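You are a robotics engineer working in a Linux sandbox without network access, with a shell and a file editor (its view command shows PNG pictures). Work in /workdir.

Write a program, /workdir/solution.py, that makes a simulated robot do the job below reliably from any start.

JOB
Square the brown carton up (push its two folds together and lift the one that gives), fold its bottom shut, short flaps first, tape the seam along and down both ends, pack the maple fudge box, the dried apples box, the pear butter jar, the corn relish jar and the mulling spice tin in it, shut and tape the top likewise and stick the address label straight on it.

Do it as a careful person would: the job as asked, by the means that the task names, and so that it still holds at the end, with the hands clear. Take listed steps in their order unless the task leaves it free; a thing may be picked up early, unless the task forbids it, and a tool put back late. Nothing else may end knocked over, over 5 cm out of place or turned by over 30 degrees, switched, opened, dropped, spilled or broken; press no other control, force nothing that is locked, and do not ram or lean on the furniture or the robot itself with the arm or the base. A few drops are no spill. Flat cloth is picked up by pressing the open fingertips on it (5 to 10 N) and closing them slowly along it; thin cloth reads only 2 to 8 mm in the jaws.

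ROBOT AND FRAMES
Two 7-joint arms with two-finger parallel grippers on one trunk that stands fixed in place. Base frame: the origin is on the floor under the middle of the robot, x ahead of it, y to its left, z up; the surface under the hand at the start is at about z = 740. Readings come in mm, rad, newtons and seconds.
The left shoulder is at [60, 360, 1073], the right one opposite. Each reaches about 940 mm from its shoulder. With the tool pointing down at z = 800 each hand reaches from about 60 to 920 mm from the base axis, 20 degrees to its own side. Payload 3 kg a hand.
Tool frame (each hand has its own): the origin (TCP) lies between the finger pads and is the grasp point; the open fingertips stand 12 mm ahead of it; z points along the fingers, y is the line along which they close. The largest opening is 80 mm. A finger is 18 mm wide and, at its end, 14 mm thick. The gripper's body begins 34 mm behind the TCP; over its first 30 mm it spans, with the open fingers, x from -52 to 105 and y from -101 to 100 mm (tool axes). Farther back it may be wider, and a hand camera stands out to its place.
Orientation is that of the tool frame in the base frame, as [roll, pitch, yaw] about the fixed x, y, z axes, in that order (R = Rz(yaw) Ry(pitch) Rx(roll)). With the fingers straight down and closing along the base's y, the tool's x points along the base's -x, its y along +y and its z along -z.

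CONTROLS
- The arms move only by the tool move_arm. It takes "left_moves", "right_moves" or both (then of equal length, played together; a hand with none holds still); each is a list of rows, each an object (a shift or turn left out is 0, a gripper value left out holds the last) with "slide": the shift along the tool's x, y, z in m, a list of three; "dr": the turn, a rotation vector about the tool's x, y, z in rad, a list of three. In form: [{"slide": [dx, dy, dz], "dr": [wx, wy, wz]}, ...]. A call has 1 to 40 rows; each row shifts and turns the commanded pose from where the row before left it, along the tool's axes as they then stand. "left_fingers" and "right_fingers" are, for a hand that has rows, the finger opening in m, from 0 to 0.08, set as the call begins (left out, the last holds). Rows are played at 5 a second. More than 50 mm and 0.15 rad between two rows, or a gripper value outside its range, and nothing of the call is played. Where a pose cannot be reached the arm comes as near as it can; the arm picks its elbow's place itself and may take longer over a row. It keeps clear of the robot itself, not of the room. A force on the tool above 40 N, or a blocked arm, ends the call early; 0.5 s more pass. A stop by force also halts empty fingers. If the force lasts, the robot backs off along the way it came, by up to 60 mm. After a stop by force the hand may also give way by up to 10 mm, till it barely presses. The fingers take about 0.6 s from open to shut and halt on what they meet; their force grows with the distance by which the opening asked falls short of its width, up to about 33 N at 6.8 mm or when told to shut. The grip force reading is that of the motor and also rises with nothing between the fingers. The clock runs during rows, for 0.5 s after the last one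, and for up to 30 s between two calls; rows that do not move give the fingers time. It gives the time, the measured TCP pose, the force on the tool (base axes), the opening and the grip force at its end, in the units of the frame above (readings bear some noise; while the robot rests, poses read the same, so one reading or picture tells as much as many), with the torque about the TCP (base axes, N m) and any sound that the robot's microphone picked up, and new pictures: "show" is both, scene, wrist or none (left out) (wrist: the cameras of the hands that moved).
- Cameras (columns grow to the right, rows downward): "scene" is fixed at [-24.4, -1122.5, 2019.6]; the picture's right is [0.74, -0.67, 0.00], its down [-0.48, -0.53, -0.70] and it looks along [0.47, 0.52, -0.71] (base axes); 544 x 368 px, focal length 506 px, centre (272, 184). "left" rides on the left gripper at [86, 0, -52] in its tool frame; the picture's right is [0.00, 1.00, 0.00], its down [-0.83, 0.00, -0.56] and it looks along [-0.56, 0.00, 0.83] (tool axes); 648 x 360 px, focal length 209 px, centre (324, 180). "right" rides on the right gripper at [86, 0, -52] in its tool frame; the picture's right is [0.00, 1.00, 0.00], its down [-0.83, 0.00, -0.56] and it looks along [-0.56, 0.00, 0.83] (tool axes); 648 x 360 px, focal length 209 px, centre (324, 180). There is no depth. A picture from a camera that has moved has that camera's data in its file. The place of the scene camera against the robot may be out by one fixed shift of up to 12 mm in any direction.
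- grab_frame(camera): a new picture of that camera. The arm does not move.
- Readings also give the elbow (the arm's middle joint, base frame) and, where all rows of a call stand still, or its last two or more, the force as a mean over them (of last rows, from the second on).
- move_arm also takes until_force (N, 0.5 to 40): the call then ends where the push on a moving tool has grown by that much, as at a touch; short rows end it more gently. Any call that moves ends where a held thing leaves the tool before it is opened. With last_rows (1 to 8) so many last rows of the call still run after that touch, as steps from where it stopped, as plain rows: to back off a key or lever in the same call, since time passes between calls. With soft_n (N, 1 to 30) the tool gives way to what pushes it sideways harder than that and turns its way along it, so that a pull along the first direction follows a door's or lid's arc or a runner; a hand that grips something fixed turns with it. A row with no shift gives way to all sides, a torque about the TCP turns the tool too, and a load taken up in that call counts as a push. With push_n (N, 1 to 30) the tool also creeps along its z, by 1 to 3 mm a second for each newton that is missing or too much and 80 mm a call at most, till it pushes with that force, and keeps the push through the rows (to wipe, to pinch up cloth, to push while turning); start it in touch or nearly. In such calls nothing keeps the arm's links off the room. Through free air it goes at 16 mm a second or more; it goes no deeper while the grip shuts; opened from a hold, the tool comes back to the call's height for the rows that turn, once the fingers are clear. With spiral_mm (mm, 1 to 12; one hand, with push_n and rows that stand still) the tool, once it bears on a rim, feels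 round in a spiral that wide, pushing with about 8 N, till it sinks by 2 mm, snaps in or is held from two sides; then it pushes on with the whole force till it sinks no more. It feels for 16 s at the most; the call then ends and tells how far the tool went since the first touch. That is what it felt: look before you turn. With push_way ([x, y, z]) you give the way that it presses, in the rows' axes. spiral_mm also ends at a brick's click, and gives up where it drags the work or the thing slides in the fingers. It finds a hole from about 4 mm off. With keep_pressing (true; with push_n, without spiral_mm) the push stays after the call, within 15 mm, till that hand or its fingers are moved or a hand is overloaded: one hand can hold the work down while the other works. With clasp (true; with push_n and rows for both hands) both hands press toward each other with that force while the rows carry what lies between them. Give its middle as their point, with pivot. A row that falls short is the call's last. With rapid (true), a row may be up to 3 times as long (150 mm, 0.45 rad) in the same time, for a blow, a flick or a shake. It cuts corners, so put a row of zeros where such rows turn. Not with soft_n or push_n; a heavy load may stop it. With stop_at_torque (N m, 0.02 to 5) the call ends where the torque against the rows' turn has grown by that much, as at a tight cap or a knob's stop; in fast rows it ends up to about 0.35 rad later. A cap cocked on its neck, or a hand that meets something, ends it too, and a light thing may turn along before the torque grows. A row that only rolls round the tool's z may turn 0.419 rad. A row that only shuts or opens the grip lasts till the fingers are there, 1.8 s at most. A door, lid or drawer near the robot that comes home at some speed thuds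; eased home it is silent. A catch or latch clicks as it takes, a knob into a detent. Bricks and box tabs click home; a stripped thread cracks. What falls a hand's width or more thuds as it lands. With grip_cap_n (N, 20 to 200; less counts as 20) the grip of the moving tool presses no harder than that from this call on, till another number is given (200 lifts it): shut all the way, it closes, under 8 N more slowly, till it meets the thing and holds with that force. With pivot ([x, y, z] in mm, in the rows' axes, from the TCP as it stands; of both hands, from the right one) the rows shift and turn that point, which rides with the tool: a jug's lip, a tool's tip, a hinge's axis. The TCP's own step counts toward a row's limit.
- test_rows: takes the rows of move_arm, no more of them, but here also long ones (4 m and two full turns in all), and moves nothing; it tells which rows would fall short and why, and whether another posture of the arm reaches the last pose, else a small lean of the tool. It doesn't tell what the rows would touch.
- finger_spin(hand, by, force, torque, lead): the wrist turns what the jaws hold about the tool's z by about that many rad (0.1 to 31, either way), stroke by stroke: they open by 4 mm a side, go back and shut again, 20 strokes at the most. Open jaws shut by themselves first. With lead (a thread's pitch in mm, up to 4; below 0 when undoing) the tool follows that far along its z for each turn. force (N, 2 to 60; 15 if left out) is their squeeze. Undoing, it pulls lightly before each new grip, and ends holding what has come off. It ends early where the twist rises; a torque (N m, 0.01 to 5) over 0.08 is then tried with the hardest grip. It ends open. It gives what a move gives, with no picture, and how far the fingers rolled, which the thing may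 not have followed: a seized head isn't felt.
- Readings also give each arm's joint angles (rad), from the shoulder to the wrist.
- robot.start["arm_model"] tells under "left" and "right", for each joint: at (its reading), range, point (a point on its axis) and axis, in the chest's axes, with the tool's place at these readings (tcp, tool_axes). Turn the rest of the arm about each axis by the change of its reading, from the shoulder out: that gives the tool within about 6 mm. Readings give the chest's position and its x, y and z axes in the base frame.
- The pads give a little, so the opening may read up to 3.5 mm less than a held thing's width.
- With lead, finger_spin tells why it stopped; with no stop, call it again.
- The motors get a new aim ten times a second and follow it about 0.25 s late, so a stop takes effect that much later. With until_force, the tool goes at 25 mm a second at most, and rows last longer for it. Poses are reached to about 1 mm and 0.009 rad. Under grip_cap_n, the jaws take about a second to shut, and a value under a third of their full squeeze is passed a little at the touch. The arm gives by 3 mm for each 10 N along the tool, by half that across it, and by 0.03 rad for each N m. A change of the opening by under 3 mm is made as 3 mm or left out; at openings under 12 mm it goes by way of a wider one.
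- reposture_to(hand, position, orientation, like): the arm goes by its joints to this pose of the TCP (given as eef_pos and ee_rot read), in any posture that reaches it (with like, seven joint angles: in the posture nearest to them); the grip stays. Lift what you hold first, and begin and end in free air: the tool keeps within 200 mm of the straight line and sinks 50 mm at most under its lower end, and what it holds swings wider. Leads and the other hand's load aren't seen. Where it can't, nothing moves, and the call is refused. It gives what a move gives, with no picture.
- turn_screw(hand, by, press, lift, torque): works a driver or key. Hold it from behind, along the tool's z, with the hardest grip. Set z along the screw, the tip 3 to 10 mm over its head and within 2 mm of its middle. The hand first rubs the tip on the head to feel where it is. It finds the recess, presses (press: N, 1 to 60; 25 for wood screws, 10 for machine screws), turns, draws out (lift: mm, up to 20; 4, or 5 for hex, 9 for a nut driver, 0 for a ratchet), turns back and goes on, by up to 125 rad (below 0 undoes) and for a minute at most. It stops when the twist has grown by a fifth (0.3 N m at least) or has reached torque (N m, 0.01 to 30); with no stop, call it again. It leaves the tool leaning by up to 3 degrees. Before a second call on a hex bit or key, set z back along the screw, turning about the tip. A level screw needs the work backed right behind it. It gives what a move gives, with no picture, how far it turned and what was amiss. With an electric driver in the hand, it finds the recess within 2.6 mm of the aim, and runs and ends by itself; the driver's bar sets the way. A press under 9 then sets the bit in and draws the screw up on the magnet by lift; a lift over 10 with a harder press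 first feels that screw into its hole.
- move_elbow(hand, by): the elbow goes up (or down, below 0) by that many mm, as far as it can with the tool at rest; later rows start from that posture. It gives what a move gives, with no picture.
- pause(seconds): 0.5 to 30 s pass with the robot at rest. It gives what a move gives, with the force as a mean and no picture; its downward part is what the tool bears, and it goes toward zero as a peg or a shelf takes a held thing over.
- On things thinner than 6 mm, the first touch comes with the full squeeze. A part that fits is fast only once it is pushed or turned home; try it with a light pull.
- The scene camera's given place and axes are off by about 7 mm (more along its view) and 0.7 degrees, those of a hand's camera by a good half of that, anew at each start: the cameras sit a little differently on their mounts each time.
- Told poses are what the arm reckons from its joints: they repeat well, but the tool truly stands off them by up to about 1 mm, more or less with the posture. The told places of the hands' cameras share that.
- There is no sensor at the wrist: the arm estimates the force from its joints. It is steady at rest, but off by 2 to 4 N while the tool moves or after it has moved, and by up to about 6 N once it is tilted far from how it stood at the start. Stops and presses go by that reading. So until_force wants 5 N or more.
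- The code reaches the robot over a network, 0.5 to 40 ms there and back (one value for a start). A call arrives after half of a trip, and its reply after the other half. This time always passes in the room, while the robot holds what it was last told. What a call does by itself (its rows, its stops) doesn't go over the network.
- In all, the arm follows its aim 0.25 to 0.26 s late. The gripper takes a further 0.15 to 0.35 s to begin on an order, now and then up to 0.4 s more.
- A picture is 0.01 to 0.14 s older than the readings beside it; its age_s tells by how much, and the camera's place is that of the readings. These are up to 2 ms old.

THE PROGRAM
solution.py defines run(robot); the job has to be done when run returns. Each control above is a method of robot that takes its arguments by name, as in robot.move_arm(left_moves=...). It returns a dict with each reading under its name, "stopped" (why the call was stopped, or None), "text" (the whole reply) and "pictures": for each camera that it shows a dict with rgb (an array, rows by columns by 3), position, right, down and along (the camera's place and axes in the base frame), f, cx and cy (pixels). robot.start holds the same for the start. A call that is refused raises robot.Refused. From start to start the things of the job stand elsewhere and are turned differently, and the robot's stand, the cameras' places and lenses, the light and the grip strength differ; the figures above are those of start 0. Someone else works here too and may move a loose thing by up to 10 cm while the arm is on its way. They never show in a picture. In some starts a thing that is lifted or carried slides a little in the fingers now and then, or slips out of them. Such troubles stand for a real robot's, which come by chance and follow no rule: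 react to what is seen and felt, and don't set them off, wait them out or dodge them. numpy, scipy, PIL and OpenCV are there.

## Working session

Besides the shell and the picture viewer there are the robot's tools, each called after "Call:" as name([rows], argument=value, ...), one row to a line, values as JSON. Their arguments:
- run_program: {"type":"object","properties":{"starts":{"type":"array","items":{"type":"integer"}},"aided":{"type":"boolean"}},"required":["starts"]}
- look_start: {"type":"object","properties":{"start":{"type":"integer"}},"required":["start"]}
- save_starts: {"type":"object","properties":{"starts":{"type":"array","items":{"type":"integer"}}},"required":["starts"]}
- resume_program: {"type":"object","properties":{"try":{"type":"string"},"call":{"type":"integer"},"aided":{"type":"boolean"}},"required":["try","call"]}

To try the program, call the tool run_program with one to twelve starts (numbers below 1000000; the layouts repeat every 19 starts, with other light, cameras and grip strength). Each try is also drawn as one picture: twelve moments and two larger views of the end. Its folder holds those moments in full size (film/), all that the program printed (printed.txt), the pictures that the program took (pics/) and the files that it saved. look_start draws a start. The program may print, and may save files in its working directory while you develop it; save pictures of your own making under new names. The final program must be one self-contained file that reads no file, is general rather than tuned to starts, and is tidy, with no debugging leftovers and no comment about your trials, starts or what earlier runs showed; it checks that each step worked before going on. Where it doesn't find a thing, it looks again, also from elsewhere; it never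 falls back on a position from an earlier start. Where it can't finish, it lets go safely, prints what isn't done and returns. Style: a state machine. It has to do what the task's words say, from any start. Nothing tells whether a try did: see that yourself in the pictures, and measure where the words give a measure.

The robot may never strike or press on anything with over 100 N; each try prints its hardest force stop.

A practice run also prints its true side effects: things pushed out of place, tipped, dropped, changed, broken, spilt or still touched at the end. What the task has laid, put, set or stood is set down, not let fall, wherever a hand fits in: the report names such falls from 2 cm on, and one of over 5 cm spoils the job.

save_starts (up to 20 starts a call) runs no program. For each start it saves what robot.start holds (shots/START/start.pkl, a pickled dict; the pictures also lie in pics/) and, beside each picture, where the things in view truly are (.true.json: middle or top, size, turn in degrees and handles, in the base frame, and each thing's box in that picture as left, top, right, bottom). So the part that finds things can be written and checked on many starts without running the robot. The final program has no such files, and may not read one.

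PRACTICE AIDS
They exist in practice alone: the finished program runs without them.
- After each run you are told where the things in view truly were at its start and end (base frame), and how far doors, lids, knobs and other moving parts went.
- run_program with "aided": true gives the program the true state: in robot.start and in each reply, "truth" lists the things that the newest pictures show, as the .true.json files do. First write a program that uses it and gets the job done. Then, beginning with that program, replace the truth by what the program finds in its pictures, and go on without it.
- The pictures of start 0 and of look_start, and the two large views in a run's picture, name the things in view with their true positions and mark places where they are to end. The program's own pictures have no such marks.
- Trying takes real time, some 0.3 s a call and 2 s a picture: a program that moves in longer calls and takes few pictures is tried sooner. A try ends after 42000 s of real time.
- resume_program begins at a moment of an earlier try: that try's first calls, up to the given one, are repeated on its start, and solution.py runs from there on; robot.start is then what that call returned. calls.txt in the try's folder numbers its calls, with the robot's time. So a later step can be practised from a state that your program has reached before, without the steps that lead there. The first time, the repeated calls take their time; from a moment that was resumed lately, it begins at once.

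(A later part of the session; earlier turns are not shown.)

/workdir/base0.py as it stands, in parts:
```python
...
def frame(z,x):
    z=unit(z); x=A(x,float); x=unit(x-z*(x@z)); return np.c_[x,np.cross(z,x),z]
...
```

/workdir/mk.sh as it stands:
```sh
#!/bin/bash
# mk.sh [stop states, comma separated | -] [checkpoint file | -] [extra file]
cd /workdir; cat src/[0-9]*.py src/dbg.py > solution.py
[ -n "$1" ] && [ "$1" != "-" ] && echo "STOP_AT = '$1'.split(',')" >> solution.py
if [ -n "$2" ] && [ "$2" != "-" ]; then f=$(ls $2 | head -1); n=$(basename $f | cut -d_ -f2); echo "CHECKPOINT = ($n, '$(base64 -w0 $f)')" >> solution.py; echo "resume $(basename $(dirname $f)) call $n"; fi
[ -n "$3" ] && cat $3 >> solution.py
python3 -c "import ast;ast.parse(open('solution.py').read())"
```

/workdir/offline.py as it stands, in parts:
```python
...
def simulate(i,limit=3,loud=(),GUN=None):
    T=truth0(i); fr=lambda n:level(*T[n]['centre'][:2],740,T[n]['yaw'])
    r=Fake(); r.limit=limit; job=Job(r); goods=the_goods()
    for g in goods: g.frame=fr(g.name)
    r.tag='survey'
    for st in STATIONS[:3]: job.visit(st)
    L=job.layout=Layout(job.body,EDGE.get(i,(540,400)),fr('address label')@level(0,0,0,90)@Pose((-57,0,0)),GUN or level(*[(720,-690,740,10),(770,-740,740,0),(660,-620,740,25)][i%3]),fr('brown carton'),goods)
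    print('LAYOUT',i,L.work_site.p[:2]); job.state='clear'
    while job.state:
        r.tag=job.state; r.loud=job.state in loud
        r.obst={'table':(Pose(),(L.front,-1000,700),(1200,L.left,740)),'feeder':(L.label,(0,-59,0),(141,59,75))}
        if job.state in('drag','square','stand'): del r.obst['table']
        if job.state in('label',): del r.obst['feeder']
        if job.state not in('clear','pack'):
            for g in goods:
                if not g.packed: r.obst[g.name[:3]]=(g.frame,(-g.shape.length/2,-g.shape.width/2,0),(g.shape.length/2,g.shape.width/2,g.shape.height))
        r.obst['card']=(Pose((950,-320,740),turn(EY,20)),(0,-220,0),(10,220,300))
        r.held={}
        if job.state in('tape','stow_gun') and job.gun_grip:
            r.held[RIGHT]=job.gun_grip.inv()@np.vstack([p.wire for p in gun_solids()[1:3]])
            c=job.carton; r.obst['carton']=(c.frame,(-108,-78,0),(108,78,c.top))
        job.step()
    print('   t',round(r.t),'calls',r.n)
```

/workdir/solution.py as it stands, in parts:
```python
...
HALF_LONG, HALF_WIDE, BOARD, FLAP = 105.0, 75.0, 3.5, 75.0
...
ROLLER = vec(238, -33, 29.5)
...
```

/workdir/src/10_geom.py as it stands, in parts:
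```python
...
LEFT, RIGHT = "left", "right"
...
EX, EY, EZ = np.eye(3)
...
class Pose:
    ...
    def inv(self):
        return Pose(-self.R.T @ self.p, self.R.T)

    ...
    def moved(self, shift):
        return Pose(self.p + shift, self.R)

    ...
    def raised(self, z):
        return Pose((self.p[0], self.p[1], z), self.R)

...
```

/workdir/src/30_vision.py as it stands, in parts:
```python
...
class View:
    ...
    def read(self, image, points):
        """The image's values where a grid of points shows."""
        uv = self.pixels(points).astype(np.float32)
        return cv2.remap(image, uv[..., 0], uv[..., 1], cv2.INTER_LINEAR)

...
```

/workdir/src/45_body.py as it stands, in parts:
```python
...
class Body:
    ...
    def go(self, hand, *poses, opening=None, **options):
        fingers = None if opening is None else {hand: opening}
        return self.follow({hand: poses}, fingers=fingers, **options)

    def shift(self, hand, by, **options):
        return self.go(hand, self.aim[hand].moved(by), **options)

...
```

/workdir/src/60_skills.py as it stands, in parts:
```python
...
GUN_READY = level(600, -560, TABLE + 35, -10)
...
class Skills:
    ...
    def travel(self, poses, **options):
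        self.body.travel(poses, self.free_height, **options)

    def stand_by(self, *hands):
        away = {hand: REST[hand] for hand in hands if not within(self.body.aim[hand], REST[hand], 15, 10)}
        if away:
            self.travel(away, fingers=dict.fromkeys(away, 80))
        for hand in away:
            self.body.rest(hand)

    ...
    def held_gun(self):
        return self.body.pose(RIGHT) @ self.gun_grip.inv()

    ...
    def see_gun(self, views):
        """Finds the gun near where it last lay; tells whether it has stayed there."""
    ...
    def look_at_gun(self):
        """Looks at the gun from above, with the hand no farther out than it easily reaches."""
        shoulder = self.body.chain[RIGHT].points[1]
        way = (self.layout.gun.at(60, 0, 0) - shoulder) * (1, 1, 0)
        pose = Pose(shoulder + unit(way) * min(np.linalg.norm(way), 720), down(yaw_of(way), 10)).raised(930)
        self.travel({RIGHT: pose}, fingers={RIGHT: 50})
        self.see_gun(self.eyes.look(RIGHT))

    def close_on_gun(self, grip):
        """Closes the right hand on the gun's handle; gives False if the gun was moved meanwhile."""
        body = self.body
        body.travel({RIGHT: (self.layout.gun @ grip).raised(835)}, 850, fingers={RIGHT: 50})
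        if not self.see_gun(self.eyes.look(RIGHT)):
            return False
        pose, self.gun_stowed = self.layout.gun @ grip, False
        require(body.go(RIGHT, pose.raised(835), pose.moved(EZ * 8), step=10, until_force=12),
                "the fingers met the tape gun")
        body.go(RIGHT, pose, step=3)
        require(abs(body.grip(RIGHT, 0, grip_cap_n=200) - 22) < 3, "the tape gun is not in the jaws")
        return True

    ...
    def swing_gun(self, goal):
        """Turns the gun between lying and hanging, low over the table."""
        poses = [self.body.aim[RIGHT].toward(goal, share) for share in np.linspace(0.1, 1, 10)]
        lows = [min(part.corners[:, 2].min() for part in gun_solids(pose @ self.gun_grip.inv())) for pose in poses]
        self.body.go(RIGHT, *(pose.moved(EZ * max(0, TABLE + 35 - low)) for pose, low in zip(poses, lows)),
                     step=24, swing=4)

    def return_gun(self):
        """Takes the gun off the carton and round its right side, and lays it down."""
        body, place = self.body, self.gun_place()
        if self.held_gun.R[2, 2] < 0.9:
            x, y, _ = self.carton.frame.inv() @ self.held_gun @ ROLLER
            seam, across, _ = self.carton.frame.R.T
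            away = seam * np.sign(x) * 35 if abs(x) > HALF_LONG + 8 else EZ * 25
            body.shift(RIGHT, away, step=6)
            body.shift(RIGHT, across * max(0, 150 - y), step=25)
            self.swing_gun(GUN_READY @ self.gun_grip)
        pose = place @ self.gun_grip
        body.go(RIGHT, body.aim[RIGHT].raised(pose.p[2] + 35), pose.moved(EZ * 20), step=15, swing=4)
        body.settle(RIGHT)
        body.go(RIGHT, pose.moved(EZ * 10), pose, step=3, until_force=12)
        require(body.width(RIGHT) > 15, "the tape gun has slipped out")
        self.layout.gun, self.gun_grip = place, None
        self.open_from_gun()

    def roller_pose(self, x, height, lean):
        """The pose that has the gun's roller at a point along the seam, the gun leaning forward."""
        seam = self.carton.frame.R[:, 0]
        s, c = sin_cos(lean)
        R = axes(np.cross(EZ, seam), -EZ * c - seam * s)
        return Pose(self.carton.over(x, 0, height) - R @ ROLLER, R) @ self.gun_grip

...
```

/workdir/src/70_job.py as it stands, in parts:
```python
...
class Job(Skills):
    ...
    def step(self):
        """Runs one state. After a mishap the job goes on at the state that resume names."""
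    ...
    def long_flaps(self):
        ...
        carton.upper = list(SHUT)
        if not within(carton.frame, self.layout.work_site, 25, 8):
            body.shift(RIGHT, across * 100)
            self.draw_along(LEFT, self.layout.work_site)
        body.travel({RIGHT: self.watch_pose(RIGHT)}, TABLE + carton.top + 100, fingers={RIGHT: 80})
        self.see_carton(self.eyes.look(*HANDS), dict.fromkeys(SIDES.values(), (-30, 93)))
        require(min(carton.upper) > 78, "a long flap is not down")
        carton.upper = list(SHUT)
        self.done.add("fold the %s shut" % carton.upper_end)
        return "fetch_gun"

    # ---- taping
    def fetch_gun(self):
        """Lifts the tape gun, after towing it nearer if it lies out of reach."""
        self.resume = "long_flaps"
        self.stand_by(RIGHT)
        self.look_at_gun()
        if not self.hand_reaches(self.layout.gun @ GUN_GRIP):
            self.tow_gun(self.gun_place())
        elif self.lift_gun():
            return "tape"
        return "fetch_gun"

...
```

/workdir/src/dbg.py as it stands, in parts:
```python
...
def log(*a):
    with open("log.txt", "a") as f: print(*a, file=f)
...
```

```bash
cd /workdir && python3 - <<'E' | cut -c1-170
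exec(open('/workdir/offline.py').read())
simulate(4,limit=25,loud=('fetch_gun','stow_gun'))
E
```

```text
LAYOUT 4 [636. -70.]
  16 clear L[12 55 17 81 -19 47 -47]  Lbody1-feeder:9
  17 clear L[12 55 17 81 -19 47 -47]  Lbody1-feeder:9
  18 clear L[11 53 17 82 -18 48 -47]  Lbody1-feeder:10
  19 clear L[-6 54 21 80 -22 50 -86]  Lbody1-feeder:21
  34 clear L[24 72 15 50 -17 60 -14]  Lbody1-feeder:10
  35 clear L[24 72 15 50 -17 60 -14]  Lbody1-feeder:10
  36 clear L[23 69 16 52 -17 61 -14]  Lbody1-feeder:10
  92 long_flaps R[-2 30 9 120 107 74 -153]  Lblack-Rtip:24 Rtip-Lblack:24
  95 long_flaps L[38 22 0 118 -35 17 52]  Rbody1-Lfing:9 Lfing-Rbody1:9 Ltip-Rfing:12 Rfing-Ltip:12 Rbody2-Lbody1:13
  96 long_flaps R[-7 26 6 126 101 80 -152]  Rbody2-Lbody1:6 Lbody1-Rbody2:8 Ltip-Rfing:12 Rfing-Ltip:12 Rbody1-Lfing:12
  99 fetch_gun R[7 -9 -20 130 -4 59 -11]  
  101 fetch_gun R[-16 34 -12 94 10 42 -6]  
  102 fetch_gun R[-35 50 7 85 19 24 -48]  
  103 fetch_gun R[-36 57 8 82 19 21 -49]  
  104 fetch_gun R[-36 58 8 81 19 20 -50]  
  105 fetch_gun R[-36 58 8 81 19 20 -50]  
  106 fetch_gun R[-39 51 11 96 22 13 -53]  
  107 fetch_gun R[-39 51 11 96 22 13 -53]  
  108 fetch_gun R[-38 43 10 99 21 18 -51]  
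  109 fetch_gun R[-23 -8 9 130 2 59 -15]  
  111 fetch_gun R[-16 34 -12 94 10 42 -6]  
  112 fetch_gun R[-24 64 -5 53 7 61 -29]  
  113 fetch_gun R[-25 74 -5 46 7 58 -29]  
  114 fetch_gun R[-25 75 -5 45 7 58 -29]  Rfing-table:23
  115 fetch_gun R[-25 75 -5 45 7 58 -29]  Rfing-table:23
  116 fetch_gun R[-24 72 -5 48 7 58 -29]  
  117 tape R[-12 37 -7 112 10 28 -16]  Lfing-carton:12
  118 tape R[-17 48 17 74 82 73 81]  Lfing-carton:12
  119 tape R[-6 55 19 63 84 63 84]  Lfing-carton:12
  120 tape R[-7 49 21 74 86 62 79]  Lfing-carton:12
  121 tape R[-7 45 21 74 86 61 84]  Lfing-carton:12
  122 tape R[-9 35 23 87 90 59 68]  Lfing-carton:12
  123 tape R[-9 35 23 87 90 59 68]  Lfing-carton:12
  124 tape R[-12 20 27 108 100 59 60]  Lfing-carton:12
  125 tape L[38 16 1 122 -34 19 51]  Lfing-carton:18
  128 tape L[-32 57 65 105 8 42 -96]  Lfing-carton:7
  129 tape R[-12 9 29 121 108 59 46]  Lfing-carton:7
  130 tape R[-11 1 31 130 114 60 36]  Lfing-carton:7
  131 tape R[-9 -5 32 136 118 60 29]  Lfing-carton:7
  132 tape R[-8 -11 33 141 123 61 22]  Lfing-carton:7
  133 tape R[-3 -18 45 157 146 64 -25]  Lfing-carton:7
  134 tape R[-4 -17 44 156 144 64 -25]  Lfing-carton:7
  135 tape R[-7 -7 45 156 145 67 -35]  Lfing-carton:7
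  136 tape R[-8 -8 43 153 139 65 -18]  Lfing-carton:7 Rheld-carton:20
  137 stow_gun R[-7 -13 42 153 139 64 -13]  Lfing-carton:7
  138 stow_gun R[30 -31 -17 171 113 61 -13]  Lfing-carton:7
  139 stow_gun R[12 43 -32 110 40 35 -35]  Lfing-carton:7
  140 stow_gun R[-14 75 -29 47 33 61 -37]  Lfing-carton:7
  141 stow_gun R[-15 78 -28 44 33 61 -37]  Lfing-carton:7 Rheld-table:7
  142 stow_gun R[-15 78 -28 44 33 61 -37]  Lfing-carton:7 Rheld-table:7
  143 stow_gun R[-12 68 -30 51 33 64 -38]  Lfing-carton:7 Rheld-table:24
  144 stow_gun R[6 41 -39 93 33 47 -19] UNREACH R5..R5/13 Lfing-carton:7
  145 stow_gun R[-15 45 -16 96 54 27 -70]  Lfing-carton:7
  146 stow_gun R[-17 51 -13 92 57 23 -74]  Lfing-carton:7
  147 stow_gun R[-18 52 -12 92 58 23 -75]  Lfing-carton:7
  148 stow_gun R[-18 52 -12 92 58 23 -75]  Lfing-carton:7
  149 stow_gun R[-17 60 -15 78 53 29 -67]  Lfing-carton:7
  150 stow_gun R[-17 60 -15 78 53 29 -67]  Lfing-carton:7
  151 stow_gun R[-15 52 -19 82 50 32 -64]  Lfing-carton:7
  152 stow_gun R[3 40 -36 93 30 46 -17]  
  159 flip L[-7 57 27 87 57 67 -133] R[-8 32 13 126 99 62 -157]  Lcam-table:13 Rcam-table:13
  160 flip L[-6 57 28 87 58 66 -133] R[-7 32 14 124 101 60 -157]  Lcam-table:13 Rcam-table:13
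  161 flip L[-7 52 29 90 58 67 -131] R[-8 26 14 127 100 60 -153]  Lcam-table:19 Rcam-table:19
  251 long_flaps R[-20 45 28 115 99 65 -161]  Rcam-table:9 Lblack-Rtip:24 Rtip-Lblack:24
  252 long_flaps L[34 32 0 85 0 63 -74]  Rcam-table:9
  253 long_flaps L[0 45 16 96 53 60 -130]  Rcam-table:9
  254 long_flaps L[7 39 20 98 56 55 -123]  Rcam-table:9
  255 long_flaps L[13 25 9 99 31 57 -103]  Rcam-table:9
  256 long_flaps L[58 22 -24 125 -4 8 24]  Rcam-table:9
  257 long_flaps L[63 33 -24 119 -3 5 32]  Rbody1-Lfing:9 Lfing-Rbody1:9 Rcam-table:9 Ltip-Rfing:12 Rfing-Ltip:12
  258 long_flaps R[-26 40 25 121 94 70 -160]  Rbody2-Lbody1:6 Lbody1-Rbody2:8 Ltip-Rfing:12 Rfing-Ltip:12 Rbody1-Lfing:12
  259 long_flaps L[63 34 -24 119 -3 5 32]  Rcam-table:17
  261 fetch_gun R[-5 -8 -9 130 -2 58 -13]  
  263 fetch_gun R[-16 34 -12 94 10 42 -6]  
  264 fetch_gun R[-35 50 7 85 19 24 -48]  
  265 fetch_gun R[-35 57 8 82 19 21 -50]  
  266 fetch_gun R[-36 58 8 81 19 20 -50]  
  267 fetch_gun R[-36 58 8 81 19 20 -50]  
  268 fetch_gun R[-39 51 11 96 22 13 -54]  
  269 fetch_gun R[-39 51 11 96 22 13 -54]  
  270 fetch_gun R[-38 43 10 99 21 18 -51]  
  271 fetch_gun R[-21 -8 7 130 1 58 -15]  
  273 fetch_gun R[-16 34 -12 94 10 42 -6]  
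  274 fetch_gun R[-24 64 -5 53 7 61 -30]  
  275 fetch_gun R[-25 74 -5 46 7 58 -29]  
  276 fetch_gun R[-25 75 -5 45 7 58 -29]  Rfing-table:23
  277 fetch_gun R[-25 75 -5 45 7 58 -29]  Rfing-table:23
  278 fetch_gun R[-24 72 -5 48 7 58 -29]  
  279 tape R[-12 37 -7 112 10 28 -16]  Lfing-carton:12
  280 tape R[-17 55 17 72 82 73 76]  Lfing-carton:12
  281 tape R[-5 63 19 60 84 63 80]  Lfing-carton:12
  282 tape R[-7 56 21 72 86 62 74]  Lfing-carton:12
  283 tape R[-8 51 21 73 86 61 78]  Lfing-carton:12
  284 tape R[-10 41 24 87 91 59 61]  Lfing-carton:12
  285 tape R[-10 41 24 87 91 59 61]  Lfing-carton:12
  286 tape R[-13 28 28 108 100 59 51]  Lfing-carton:12
  287 tape L[68 27 -28 124 -5 7 33]  Lfing-carton:18
  290 tape L[-38 86 74 102 -34 43 -76]  Lfing-carton:7
  291 tape R[-13 17 31 122 109 59 37]  Lfing-carton:7
  292 tape R[-13 10 33 130 115 60 26]  Lfing-carton:7
  293 tape R[-12 4 34 137 120 61 18]  Lfing-carton:7
  294 tape R[-10 0 36 142 125 62 10]  Lfing-carton:7
  295 tape R[-5 0 44 156 146 68 -42]  Lfing-carton:7
  296 tape R[-6 1 43 155 144 68 -42]  Lfing-carton:7
  297 tape R[-6 12 41 153 142 70 -51]  Lfing-carton:7
  298 tape R[-8 9 41 151 138 67 -34]  Lfing-carton:7 Rheld-carton:20
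  299 stow_gun R[-8 3 42 152 139 66 -29]  Lfing-carton:7
  300 stow_gun R[-18 -14 30 171 120 83 -22]  Lfing-carton:7
  301 stow_gun R[-18 37 -2 113 3 28 -12]  Lfing-carton:7
  302 stow_gun R[-27 72 0 48 2 58 -28]  Lfing-carton:7
  303 stow_gun R[-27 75 0 45 2 57 -28]  Lfing-carton:7 Rheld-table:8
  304 stow_gun R[-27 75 0 45 2 57 -28]  Lfing-carton:7 Rheld-table:8
  305 stow_gun R[-27 64 0 53 2 61 -28]  Lfing-carton:7 Rheld-table:24
  306 stow_gun R[-22 34 -5 94 4 42 -2]  Lfing-carton:7
  307 stow_gun R[-43 44 15 100 13 17 -45]  Lfing-carton:7
  308 stow_gun R[-43 51 15 97 12 13 -47]  Lfing-carton:7
  309 stow_gun R[-43 52 15 96 12 12 -47]  Lfing-carton:7
  310 stow_gun R[-43 52 15 96 12 12 -47]  Lfing-carton:7
  311 stow_gun R[-39 59 12 82 11 20 -45]  Lfing-carton:7
  312 stow_gun R[-39 59 12 82 11 20 -45]  Lfing-carton:7
  313 stow_gun R[-40 51 12 86 11 24 -43]  Lfing-carton:7
  314 stow_gun R[-24 34 -2 94 2 42 -1]  
  339 wipe L[37 42 5 88 -43 34 74] R[-24 35 24 111 62 62 -138]  Lbody1-Rtip:10 Lbody1-Rfing:11 Rtip-Lbody1:11 Rblack-Lbody2:20 Rblack-Lbody1:20
  340 wipe R[-24 38 23 111 62 61 -139]  Rblack-Lbody1:20 Lbody1-Rblack:20 Rblack-Lbody2:22
  341 wipe L[37 42 5 88 -43 34 74]  Rblack-Lbody1:20 Lbody1-Rblack:21
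  342 wipe L[35 54 6 73 -41 35 67]  Lbody1-Rfing:15 Lbody1-Rtip:15 Rtip-Lbody1:15 Rblack-Lbody1:20 Rblack-Lbody2:20
  343 wipe L[38 44 4 88 -44 32 75]  Rblack-Lbody1:20 Rblack-Lbody2:20 Lbody2-Rblack:20 Lbody1-Rblack:20 Rblack-Lbody3:22
  344 wipe L[42 39 2 98 -49 29 84]  Lbody1-Rfing:15 Lbody1-Rtip:15 Rfing-Lbody1:15 Rtip-Lbody1:15 Rblack-Lbody2:20
  345 wipe L[38 44 4 88 -44 32 75]  Rblack-Lbody1:20 Lbody1-Rblack:20 Rblack-Lbody2:22
  346 wipe L[38 44 4 88 -44 32 75]  Rblack-Lbody1:20 Lbody1-Rblack:20 Rblack-Lbody2:22
  347 wipe L[35 54 6 73 -41 35 67]  Lbody1-Rfing:15 Lbody1-Rtip:15 Rtip-Lbody1:15 Rblack-Lbody1:20 Rblack-Lbody2:20
  348 wipe L[38 44 4 88 -44 32 75]  Rblack-Lbody1:20 Rblack-Lbody2:20 Lbody2-Rblack:20 Lbody1-Rblack:20 Rblack-Lbody3:22
  349 wipe L[42 39 2 98 -49 29 84]  Lbody1-Rfing:15 Lbody1-Rtip:15 Rfing-Lbody1:15 Rtip-Lbody1:15 Rblack-Lbody2:20
  350 wipe L[38 44 4 88 -44 32 75]  Rblack-Lbody1:20 Lbody1-Rblack:20 Rblack-Lbody2:22
  351 wipe L[38 44 4 88 -44 32 75]  Rblack-Lbody1:20 Lbody1-Rblack:20 Rblack-Lbody2:22
  352 wipe L[35 54 6 73 -41 35 67]  Lbody1-Rfing:15 Lbody1-Rtip:15 Rtip-Lbody1:15 Rblack-Lbody1:20 Rblack-Lbody2:20
  353 wipe L[38 44 4 88 -44 32 75]  Rblack-Lbody1:20 Rblack-Lbody2:20 Lbody2-Rblack:20 Lbody1-Rblack:20 Rblack-Lbody3:22
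  354 wipe L[42 39 2 98 -49 29 84]  Lbody1-Rfing:15 Lbody1-Rtip:15 Rfing-Lbody1:15 Rtip-Lbody1:15 Rblack-Lbody2:20
  355 wipe L[38 44 4 88 -44 32 75]  Rblack-Lbody1:20 Lbody1-Rblack:20 Rblack-Lbody2:22
  356 wipe L[37 38 7 88 -41 37 70] R[-25 30 24 113 62 65 -134]  Rblack-Lbody1:20 Lbody1-Rblack:20 Rblack-Lbody2:22
  357 wipe L[12 18 31 111 -11 54 7] R[-2 37 11 79 -7 65 -129]  Lbody1-Rtip:13 Rtip-Lbody1:13 Lbody1-Rfing:13 Rblack-Lbody1:20 Rblack-Lbody2:20
   t 837 calls 360
```

```bash
cd /workdir && python3 - <<'E'
s=open('src/60_skills.py').read()
s=s.replace('''        self.travel({RIGHT: pose}, fingers={RIGHT: 50})
        self.see_gun(''','''        self.body.travel({RIGHT: pose}, 835, fingers={RIGHT: 50})
        self.see_gun(''')
s=s.replace(".raised(835)}, 850, fingers",".raised(835)}, 835, fingers")
i=s.index("        if self.held_gun.R[2, 2] < 0.9:"); j=s.index("        pose = place @ self.gun_grip")
s=s[:i]+'''        if self.held_gun.R[2, 2] < 0.9:
            x, y, _ = self.carton.frame.inv() @ self.held_gun @ ROLLER
            seam, across, _ = self.carton.frame.R.T
            if y < 100:
                away = np.sign(x) * 35 if abs(x) > HALF_LONG + 8 else 0
                body.shift(RIGHT, seam * away + EZ * 12, step=6)
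                clear = self.roller_pose(x + away, 30, 0)
                body.go(RIGHT, clear, clear.moved(across * 150), step=20, swing=4)
            self.swing_gun(GUN_READY @ self.gun_grip)
'''+s[j:]
open('src/60_skills.py','w').write(s)
s=open('src/70_job.py').read()
s=s.replace('''        self.resume = "long_flaps"
        self.stand_by(RIGHT)
        self.look_at_gun()''','''        self.resume = "long_flaps"
        self.look_at_gun()''')
s=s.replace('''        self.done.add("fold the %s shut" % carton.upper_end)
''','''        self.done.add("fold the %s shut" % carton.upper_end)
        self.stand_by(RIGHT)
''')
open('src/70_job.py','w').write(s)
s=open('offline.py').read()
s=s.replace("        job.step()\n","        job.step()\n        if job.troubles: break\n")
open('offline.py','w').write(s)
E
cat > /tmp/o.py <<'E'
exec(open('/workdir/offline.py').read())
for i in map(int,sys.argv[1:]): simulate(i,limit=3)
E
(python3 /tmp/o.py 0 1 2 3 4 5 6 7 8 9 > /tmp/o1.txt 2>&1 &  python3 /tmp/o.py 10 11 12 13 14 15 16 17 18 > /tmp/o2.txt 2>&1; wait); cat /tmp/o1.txt /tmp/o2.txt | cut -c1-150 | grep -v "   t " | head -70
```

```text
LAYOUT 0 [636. -70.]
LAYOUT 1 [626. -70.]
LAYOUT 2 [631. -95.]
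  25 clear L[28 61 7 69 -8 50 85]  Lbody1-feeder:0
  26 clear L[28 61 7 69 -8 50 85]  Lbody1-feeder:0
  27 clear L[28 58 7 70 -8 52 85]  Lbody1-feeder:0
LAYOUT 3 [616. -70.]
LAYOUT 4 [636. -70.]
LAYOUT 5 [636. -70.]
LAYOUT 6 [ 616. -155.]
  27 clear R[17 61 8 73 5 34 9]  Rfing-feeder:0
  28 clear R[17 61 8 73 5 34 9]  Rbody1-feeder:0
  68 square L[-4 55 35 105 -4 18 -70] R[-7 20 16 122 -8 39 -76]  Lcam-cor:-4
  69 square L[12 50 20 100 -10 27 -57] R[-13 29 11 122 -11 29 -83]  Lcam-cor:-4
LAYOUT 7 [616. -70.]
LAYOUT 8 [ 636. -100.]
LAYOUT 9 [636. -70.]
LAYOUT 10 [636. -70.]
LAYOUT 11 [ 636. -120.]
  25 clear L[20 68 24 60 -27 57 -76]  Lbody1-feeder:0
  26 clear L[20 68 24 60 -27 57 -76]  Lbody1-feeder:0
  27 clear L[20 65 25 62 -26 58 -76]  Lbody1-feeder:0
LAYOUT 12 [631. -75.]
  7 clear L[4 49 14 96 -25 26 -69]  Lfing-feeder:1
  163 flip L[-7 56 27 88 58 67 -133] R[-8 31 12 127 100 63 -158]  Lbracket-cor:2
LAYOUT 13 [666. -75.]
  16 clear L[14 59 10 79 -19 28 -37]  Lfing-feeder:-6
  17 clear L[14 59 10 79 -19 28 -37]  Lbody1-feeder:0
  18 clear L[13 56 11 81 -18 29 -37]  Lfing-feeder:1
  154 flip L[0 63 20 75 60 72 49] R[-22 41 27 118 92 53 23]  Lbody3-feeder:2
LAYOUT 14 [631. -70.]
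LAYOUT 15 [ 626. -130.]
  28 clear R[18 61 5 73 -8 27 4]  Rbody1-feeder:1
  155 flip L[1 60 24 83 62 65 46] R[-17 34 14 126 93 64 21]  Lbody3-feeder:2
LAYOUT 16 [636. -70.]
LAYOUT 17 [666. -75.]
  7 clear L[1 58 22 87 -20 18 -48]  Lbody1-feeder:1 Lfing-feeder:2
  8 clear L[1 58 22 87 -20 18 -48]  Lbody1-feeder:1
LAYOUT 18 [636. -70.]
```

```bash
cd /workdir && ./mk.sh flip
```

```text
(no output)
```

Call:
run_program(starts=[42,46,48], aided=true)

```text
start 42: the program ran to its end; ended at 967 s after 412 calls; force stops 0; side effects: none; picture: runs/067_start42/film.png
truly, at the start (base frame, mm): brown carton middle [749.0, -267.0, 742.0], turned -91.0 degrees; maple fudge box middle [731.0, -48.0, 758.0], turned 129.0 degrees; brown carton inside top [700.0, -266.0, 818.0], turned -91.0 degrees; dried apples box middle [715.0, 56.0, 762.0], turned -82.0 degrees; pear butter jar middle [607.0, -17.0, 763.0], turned -108.0 degrees; corn relish jar middle [582.0, 199.0, 763.0], turned -92.0 degrees; mulling spice tin middle [631.0, 106.0, 760.0], turned -68.0 degrees; address label middle [887.0, 30.0, 815.0], turned -86.0 degrees; brown carton back bottom flap middle [654.0, -415.0, 751.0], turned to 0.0 degrees (shut 90.0, open 0.0); brown carton right bottom flap middle [657.0, -446.0, 744.0], turned to -0.0 degrees (shut 90.0, open 0.0); brown carton front bottom flap middle [655.0, -265.0, 742.0], turned to 0.0 degrees (shut 90.0, open 0.0); brown carton left bottom flap middle [660.0, -235.0, 748.0], turned to 0.0 degrees (shut 90.0, open 0.0); brown carton back wall middle [747.0, -417.0, 751.0], turned to 178.0 degrees (shut 90.0, open 0.0); brown carton right wall middle [747.0, -447.0, 744.0], turned to 2.0 degrees (shut 90.0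, open 0.0); label feeder middle [913.0, 32.0, 777.0], turned -86.0 degrees; brown carton left wall middle [750.0, -237.0, 748.0], turned to 2.0 degrees (shut 90.0, open 0.0)
truly, at the end (base frame, mm): brown carton middle [605.0, -141.0, 871.0], turned -18.0 degrees; brown carton inside top [628.0, -68.0, 921.0], turned -18.0 degrees; pear butter jar middle [777.0, 243.0, 763.0], turned -175.0 degrees; mulling spice tin middle [697.0, 254.0, 760.0], turned -131.0 degrees; address label middle [887.0, 30.0, 815.0], turned -86.0 degrees; red tape gun middle [753.0, -596.0, 769.0], turned 18.0 degrees; brown carton back wall middle [658.0, 3.0, 871.0], turned to 92.6 degrees (shut 90.0, open 0.0); brown carton left bottom flap middle [566.0, -49.0, 923.0], turned to 89.7 degrees (shut 90.0, open 0.0); brown carton front bottom flap middle [616.0, -104.0, 927.0], turned to 89.7 degrees (shut 90.0, open 0.0); brown carton back bottom flap middle [647.0, -33.0, 927.0], turned to 89.9 degrees (shut 90.0, open 0.0); brown carton left wall middle [530.0, -35.0, 871.0], turned to 87.4 degrees (shut 90.0, open 0.0); brown carton right bottom flap middle [697.0, -89.0, 923.0], turned to 89.7 degrees (shut 90.0, open 0.0); brown carton front top flap middle [605.0, -140.0, 778.0], turned to 0.4 degrees (shut 90.0, open 0.0)
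truly, parts that move: brown carton back bottom flap turns from 90 (shut) to 0 (open) degrees: 0 at the start, -0.9 to 90.1 on the way, 89.9 at the end; brown carton right bottom flap turns from 90 (shut) to 0 (open) degrees: -0 at the start, -0 to 113.2 on the way, 89.7 at the end; brown carton front bottom flap turns from 90 (shut) to 0 (open) degrees: 0 at the start, -3.4 to 90 on the way, 89.7 at the end; brown carton left bottom flap turns from 90 (shut) to 0 (open) degrees: 0 at the start, 0 to 110.9 on the way, 89.7 at the end; brown carton back wall turns from 90 (shut) to 0 (open) degrees: 178 at the start, 89.9 to 178 on the way, 92.6 at the end; brown carton right wall turns from 90 (shut) to 0 (open) degrees: 2 at the start, 2 to 90.1 on the way, 87.4 at the end; brown carton left wall turns from 90 (shut) to 0 (open) degrees: 2 at the start, 2 to 90.1 on the way, 87.4 at the end; brown carton back top flap turns from 90 (shut) to 0 (open) degrees: 0 at the start, 0 to 2.4 on the way, 1.3 at the end
check tape: the tape does not hold the flaps
long flaps: a long flap is not down
long flaps: a long flap is not down
long flaps: a long flap is not down
long flaps: a long flap is not down
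long flaps: a long flap is not down
long flaps: a long flap is not down
Not done: tape the bottom; pack the goods; fold the top shut; tape the top; stick the label on
ended #412 t=966

start 46: the program ran to its end; ended at 1110 s after 490 calls; force stops 0; side effects: none; picture: runs/067_start46/film.png
truly, at the start (base frame, mm): brown carton middle [672.0, -370.0, 742.0], turned -81.0 degrees; maple fudge box middle [706.0, -142.0, 758.0], turned -126.0 degrees; brown carton inside top [623.0, -378.0, 818.0], turned -81.0 degrees; dried apples box middle [745.0, -26.0, 762.0], turned -31.0 degrees; pear butter jar middle [604.0, -150.0, 763.0], turned -89.0 degrees; corn relish jar middle [607.0, -72.0, 763.0], turned 130.0 degrees; mulling spice tin middle [659.0, 67.0, 760.0], turned 158.0 degrees; address label middle [861.0, -50.0, 815.0], turned -81.0 degrees; brown carton left bottom flap middle [579.0, -355.0, 748.0], turned to 0.0 degrees (shut 90.0, open 0.0); brown carton front bottom flap middle [579.0, -385.0, 742.0], turned to 0.0 degrees (shut 90.0, open 0.0); brown carton back bottom flap middle [603.0, -533.0, 751.0], turned to 0.0 degrees (shut 90.0, open 0.0); brown carton left wall middle [667.0, -340.0, 748.0], turned to 2.0 degrees (shut 90.0, open 0.0); brown carton back wall middle [696.0, -518.0, 751.0], turned to 178.0 degrees (shut 90.0, open 0.0); brown carton left top flap middle [756.0, -326.0, 748.0], turned to 0.0 degrees (shut 90.0, open 0.0); brown carton front top flap middle [765.0, -355.0, 742.0], turned to 0.0 degrees (shut 90.0, open 0.0); brown carton back top flap middle [788.0, -503.0, 751.0], turned to 0.0 degrees (shut 90.0, open 0.0)
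truly, at the end (base frame, mm): brown carton middle [605.0, -171.0, 871.0], turned -18.0 degrees; maple fudge box middle [584.0, 160.0, 758.0], turned -107.0 degrees; brown carton inside top [629.0, -98.0, 921.0], turned -18.0 degrees; pear butter jar middle [704.0, 153.0, 763.0], turned -155.0 degrees; corn relish jar middle [777.0, 216.0, 763.0], turned 63.0 degrees; address label middle [861.0, -50.0, 815.0], turned -81.0 degrees; brown carton front bottom flap middle [617.0, -134.0, 927.0], turned to 89.7 degrees (shut 90.0, open 0.0); brown carton right bottom flap middle [698.0, -118.0, 923.0], turned to 89.7 degrees (shut 90.0, open 0.0); brown carton left bottom flap middle [566.0, -79.0, 923.0], turned to 89.7 degrees (shut 90.0, open 0.0); brown carton front top flap middle [606.0, -170.0, 778.0], turned to 1.1 degrees (shut 90.0, open 0.0); brown carton back wall middle [659.0, -26.0, 871.0], turned to 92.6 degrees (shut 90.0, open 0.0); brown carton back bottom flap middle [647.0, -63.0, 927.0], turned to 90.0 degrees (shut 90.0, open 0.0); brown carton left wall middle [530.0, -66.0, 871.0], turned to 87.4 degrees (shut 90.0, open 0.0); brown carton right wall middle [734.0, -131.0, 871.0], turned to 87.4 degrees (shut 90.0, open 0.0)
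truly, parts that move: brown carton left bottom flap turns from 90 (shut) to 0 (open) degrees: 0 at the start, 0 to 111 on the way, 89.7 at the end; brown carton front bottom flap turns from 90 (shut) to 0 (open) degrees: 0 at the start, -3.4 to 90 on the way, 89.7 at the end; brown carton back bottom flap turns from 90 (shut) to 0 (open) degrees: 0 at the start, -0.9 to 90 on the way, 90 at the end; brown carton left wall turns from 90 (shut) to 0 (open) degrees: 2 at the start, 2 to 89.7 on the way, 87.4 at the end; brown carton back wall turns from 90 (shut) to 0 (open) degrees: 178 at the start, 90.3 to 178 on the way, 92.6 at the end; brown carton left top flap turns from 90 (shut) to 0 (open) degrees: 0 at the start, 0 to 0 on the way, -0 at the end; brown carton front top flap turns from 90 (shut) to 0 (open) degrees: 0 at the start, -0.5 to 1.2 on the way, 1.1 at the end; brown carton back top flap turns from 90 (shut) to 0 (open) degrees: 0 at the start, 0 to 1.7 on the way, 1.5 at the end
check tape: a stretch of tape is missing
check tape: the tape does not hold the flaps
long flaps: a long flap is not down
long flaps: a long flap is not down
long flaps: a long flap is not down
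long flaps: a long flap is not down
long flaps: a long flap is not down
long flaps: a long flap is not down
Not done: tape the bottom; pack the goods; fold the top shut; tape the top; stick the label on
ended #490 t=1110

start 48: the program ran to its end; ended at 831 s after 330 calls; force stops 2, the hardest at 46 N; side effects: none; picture: runs/067_start48/film.png
truly, at the start (base frame, mm): brown carton middle [678.0, -311.0, 742.0], turned -74.0 degrees; maple fudge box middle [877.0, -137.0, 758.0], turned 154.0 degrees; brown carton inside top [630.0, -325.0, 818.0], turned -74.0 degrees; dried apples box middle [755.0, 33.0, 762.0], turned -93.0 degrees; pear butter jar middle [680.0, -19.0, 763.0], turned -108.0 degrees; corn relish jar middle [700.0, -102.0, 763.0], turned 22.0 degrees; mulling spice tin middle [712.0, 118.0, 760.0], turned -173.0 degrees; address label middle [862.0, 27.0, 815.0], turned -76.0 degrees; brown carton left bottom flap middle [584.0, -307.0, 748.0], turned to 0.0 degrees (shut 90.0, open 0.0); brown carton front bottom flap middle [588.0, -337.0, 742.0], turned to 0.0 degrees (shut 90.0, open 0.0); label feeder middle [887.0, 34.0, 777.0], turned -76.0 degrees; brown carton left wall middle [670.0, -282.0, 748.0], turned to 2.0 degrees (shut 90.0, open 0.0); brown carton back bottom flap middle [628.0, -481.0, 751.0], turned to 0.0 degrees (shut 90.0, open 0.0); brown carton right bottom flap middle [640.0, -509.0, 744.0], turned to -0.0 degrees (shut 90.0, open 0.0); brown carton left top flap middle [757.0, -258.0, 748.0], turned to 0.0 degrees (shut 90.0, open 0.0); brown carton back wall middle [719.0, -456.0, 751.0], turned to 178.0 degrees (shut 90.0, open 0.0)
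truly, at the end (base frame, mm): brown carton middle [575.0, -101.0, 871.0], turned -27.0 degrees; maple fudge box middle [595.0, 174.0, 758.0], turned 73.0 degrees; dried apples box middle [761.0, 181.0, 762.0], turned -107.0 degrees; pear butter jar middle [776.0, 253.0, 763.0], turned 170.0 degrees; corn relish jar middle [607.0, 253.0, 763.0], turned -46.0 degrees; mulling spice tin middle [695.0, 262.0, 760.0], turned 120.0 degrees; address label middle [862.0, 27.0, 815.0], turned -76.0 degrees; brown carton left bottom flap middle [549.0, -17.0, 960.0], turned to 16.2 degrees (shut 90.0, open 0.0); brown carton front bottom flap middle [572.0, -106.0, 965.0], turned to -9.4 degrees (shut 90.0, open 0.0); brown carton left wall middle [544.0, -8.0, 871.0], turned to 60.9 degrees (shut 90.0, open 0.0); brown carton back bottom flap middle [702.0, -14.0, 965.0], turned to -1.3 degrees (shut 90.0, open 0.0); brown carton back wall middle [701.0, -14.0, 871.0], turned to 119.1 degrees (shut 90.0, open 0.0); brown carton right bottom flap middle [730.0, -104.0, 961.0], turned to 6.6 degrees (shut 90.0, open 0.0); brown carton left top flap middle [544.0, -8.0, 782.0], turned to -0.0 degrees (shut 90.0, open 0.0)
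truly, parts that move: brown carton left bottom flap turns from 90 (shut) to 0 (open) degrees: 0 at the start, -1.6 to 34.1 on the way, 16.2 at the end; brown carton front bottom flap turns from 90 (shut) to 0 (open) degrees: 0 at the start, -21.5 to 3.7 on the way, -9.4 at the end; brown carton left wall turns from 90 (shut) to 0 (open) degrees: 2 at the start, 2 to 75.9 on the way, 60.9 at the end; brown carton back bottom flap turns from 90 (shut) to 0 (open) degrees: 0 at the start, -7.6 to 1 on the way, -1.3 at the end; brown carton right bottom flap turns from 90 (shut) to 0 (open) degrees: -0 at the start, -0.3 to 15.2 on the way, 6.6 at the end; brown carton left top flap turns from 90 (shut) to 0 (open) degrees: 0 at the start, 0 to 0 on the way, -0 at the end; brown carton back wall turns from 90 (shut) to 0 (open) degrees: 178 at the start, 89.4 to 178 on the way, 119.1 at the end; brown carton right wall turns from 90 (shut) to 0 (open) degrees: 2 at the start, 2 to 90.7 on the way, 60.9 at the end
stand: the carton does not stay open
stand: a move was cut short: stopped in row 12 (right hand): the force on the tool passed its limit at 46 N (the readings are from after the stop); the commanded pose is now the measured one
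drag: the lying carton is not where it was
bottom short: a move was cut short: stopped in row 16 (left hand): the force on the tool passed its limit at 44 N (the readings are from after the stop); the commanded pose is now the measured one
bottom short: a move was cut short: out of reach
bottom short: a move was cut short: out of reach
bottom short: a move was cut short: out of reach
bottom short: a move was cut short: out of reach
bottom short: a move was cut short: out of reach
Not done: square the carton up; fold the bottom shut; tape the bottom; pack the goods; fold the top shut; tape the top; stick the label on
ended #330 t=831
```

```bash
cd /workdir; cat > lg.sh <<'E'
#!/bin/bash
# lg.sh run from-pattern to-pattern [width]
awk "/$2/{f=1} f{print} f&&/$3/&&!/$2/{exit}" /workdir/runs/$1*/log.txt | sed 's/ t=[0-9]*//; s/  */ /g; s/\[ /[/g; s/ \]/]/g' | cut -c1-${4:-150}
E
chmod +x lg.sh; ./lg.sh 067_start42 "== fetch_gun" "== recover" | grep -v " L\[" | awk '/^ > roll/{printf "%s\n",$0;next} /^ #/{printf "\n%s",$0;next} {print "\n"$0}' | grep -v '^$' | cut -c1-150
```

```text
== fetch_gun #150
 #151 R[726 -623 929] e[0.2 -0.4 -0.6] F[-0.6 0.1 0.1] w50.0 
 >#152 see_gun [670.2 -644.5] 19.1 true [0.6 -0.8 29.] yaw-0 tilt0 sc0.76 0.7s
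 #153 R[714 -630 836] e[0.1 -0.2 0.5] F[0.7 1.5 -2.3] w50.0 
 >#154 see_gun [669.3 -645.3] 19.0 true [1.7 -0.3 29.] yaw-0 tilt0 sc0.79 0.7s
 #155 R[713 -630 761] e[0.3 0. 0.5] F[-0.7 -0.2 1.] w50.0 
 #156 R[713 -630 753] e[0.5 0.1 0.9] F[0.1 1.1 1.7] w50.0 
 #157 R[713 -630 753] e[0.3 0.6 0.9] F[1.2 1.8 2.5] w21.8 
 #158 R[713 -630 774] e[0.4 0.4 -0.3] F[-0.2 1.8 -5.1] w21.8 
 (24 s)
== tape #158
 #159 R[645 -568 787] e[-0.3 -0.3 -0.2] F[-0.2 0.2 -5.] w21.8 
 #160 R[852 -256 1046] e[0.6 0. 0.1] F[4. 0. -5.2] w21.8 
 #161 R[884 -130 1042] e[1.6 -0.4 0.8] F[0.9 -1.2 -2.6] w21.8  > roll [-140 -52 -22] lag [2.2 -0.3]
 #162 R[867 -125 1042] e[0.2 -0. 0.1] F[2.4 0.1 -3.9] w21.8  > roll [-124. -52. -22.] lag [-0.8 -0.8]
 #163 R[864 -124 1042] e[0.2 -0.1 0.4] F[3.6 -0.8 -4.] w21.8  > roll [-121. -52. -22.] lag [0.9 -0.]
 #164 R[862 -124 1042] e[1.1 -0.6 0.5] F[7.2 -1.3 -4.2] w21.8 heard: rip > roll [-118. -52. -22.] lag [3.9 1.1]
 #165 R[860 -123 1042] e[1.6 -1.2 0.3] F[8.8 -2.5 -3.5] w22.2  > roll [-115. -52. -22.] lag [5.1 1.6]
 #166 R[856 -122 1042] e[1. -0.8 0.8] F[9.1 -2.3 -4.9] w22.6  > roll [-112. -52. -22.] lag [4.8 1.3]
 #167 R[854 -121 1043] e[1.6 -1.3 1.] F[9.9 -3.1 -4.7] w22.6  > roll [-109. -52. -22.] lag [5.9 1.3]
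 #168 R[850 -120 1096] e[1. -0.8 0.7] F[9.2 -3.1 -2.2] w22.6 heard: rip, rip > roll [-105.9 2. -22.] lag [6.2 2.2]
 #169 R[850 -120 1103] e[0.8 -0.7 3.1] F[7.7 -2. -0.2] w22.6 heard: rip > roll [-105.9 6. -22.] lag [3.8 -1.5]
 #170 R[850 -119 1104] e[0.2 0.3 0.9] F[5.5 -1.2 -4.] w22.6  > roll [-105.9 10. -22.] lag [2. 0.2]
 #171 R[804 -104 1128] e[-0.6 0.9 0.2] F[2.6 -1.5 -3.2] w21.8  > roll [-95.9 16. -10.] lag [-1.9 -0.6]
 #172 R[804 -105 1123] e[-0.5 0.3 1.7] F[1.6 -0.3 -1.] w21.8  > roll [-95.9 10. -10.] lag [-1.8 -2.2]
 #173 R[713 -76 1122] e[0.2 -0.7 1.9] F[4.2 -0.3 1.5] w21.8 heard: rip, rip, rip > roll [1. 6.7 -10.] lag [-2. -2.9]
 #178 R[642 -53 1131] e[0.2 -0.5 2.3] F[5.8 0.4 4.1] w21.8 heard: rip, rip, rip > roll [43. 6.7 0.] lag [-0.8 -2.6]
 #179 R[592 -37 1135] e[0.2 0.1 3.4] F[4.8 1.6 4.8] w21.8 heard: rip > roll [68. 6.3 8.] lag [0.6 -3.6]
 #180 R[554 -24 1134] e[0.7 0. 3.] F[3. 0.2 6.4] w21.8 heard: rip > roll [88. 6.4 14.] lag [1.3 -3.2]
 #181 R[518 -12 1131] e[0.6 0.6 2.9] F[4.2 0.6 4.3] w21.8 heard: rip > roll [105. 6.3 20.] lag [1.8 -3.3]
 #182 R[396 26 1056] e[-0.1 0.9 1.7] F[4.7 1.5 -3.9] w21.8  > roll [127. -12. 55.] lag [-1. -1.2]
 #183 R[403 24 1056] e[1. 0.6 1.6] F[4.3 2.2 -4.1] w21.8  > roll [121. -12. 55.] lag [0.1 -1.1]
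 #184 R[405 24 1056] e[0.2 1.1 1.3] F[1. 2.2 -4.] w21.8  > roll [118. -12. 55.] lag [-1.7 0.2]
 #185 R[407 23 1056] e[-0.6 1.5 1.3] F[-1. 2.5 -3.8] w22.2 heard: rip > roll [115. -12. 55.] lag [-3.6 1.2]
 #186 R[409 22 1056] e[-1.4 1.4 1.3] F[-1.9 3.8 -3.9] w22.2  > roll [112. -12. 55.] lag [-4.9 1.7]
 #187 R[411 21 1011] e[-1.4 0.7 0.8] F[0.3 1.5 -2.3] w22.2 heard: rip, rip > roll [110.6 -56. 55.] lag [-4.7 2.2]
 #188 R[439 12 1036] e[-0.5 0.3 1.9] F[-1.4 1.6 -6.9] w22.6 heard: snap > roll [110.6 -56. 44.] lag [-3.5 -0.]
 (139 s)
== stow_gun #188
 #189 R[407 23 1048] e[0.5 0.2 1.7] F[2.2 -1.2 -4.5] w22.6 
 #190 R[496 -162 1154] e[1.1 1.2 2.1] F[3.3 -1.8 -3.3] w22.2 
 #191 R[642 -569 792] e[-0.7 -1.5 4.3] F[-0.9 1.2 -3.8] w21.8 
 #192 R[709 -629 776] e[-1.1 -1.1 4.1] F[-1.1 -1.8 -4.8] w21.8 
 #193 R[711 -628 754] e[0.5 -0. 1.3] F[-0.1 0.7 -2.8] w21.8 
 #194 R[711 -627 753] e[0.5 0.2 0.8] F[0. -0.9 -0.3] w50.0 
 #195 R[711 -627 836] e[0.4 0.2 0.5] F[-0.2 0.1 0.1] w50.0 
 #196 R[726 -622 931] e[0. 0.2 0.7] F[-0.8 -0.4 -0.1] w50.0 
 >#197 see_gun [668.5 -641.1] 17.4 true [0.6 -0.1 29.] yaw+1 tilt0 sc0.76 0.8s
 (49 s)
== check_tape #197
 #201 repose R[540 -480 1060] e[-0.6 -0.1 -0.8] F[-1.5 -0.3 -0.2] w79.9 
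 >#204 see_carton [644. -74.2] 161.6 sk88 [73 90 73 90] true [3.9 76.9 131.] yaw+0 tilt90 fb89 kb90 kt0 kw92 lb89 lw87 rb89 rw87 sc0.50 2.9s
 (19 s)
== recover #204
```

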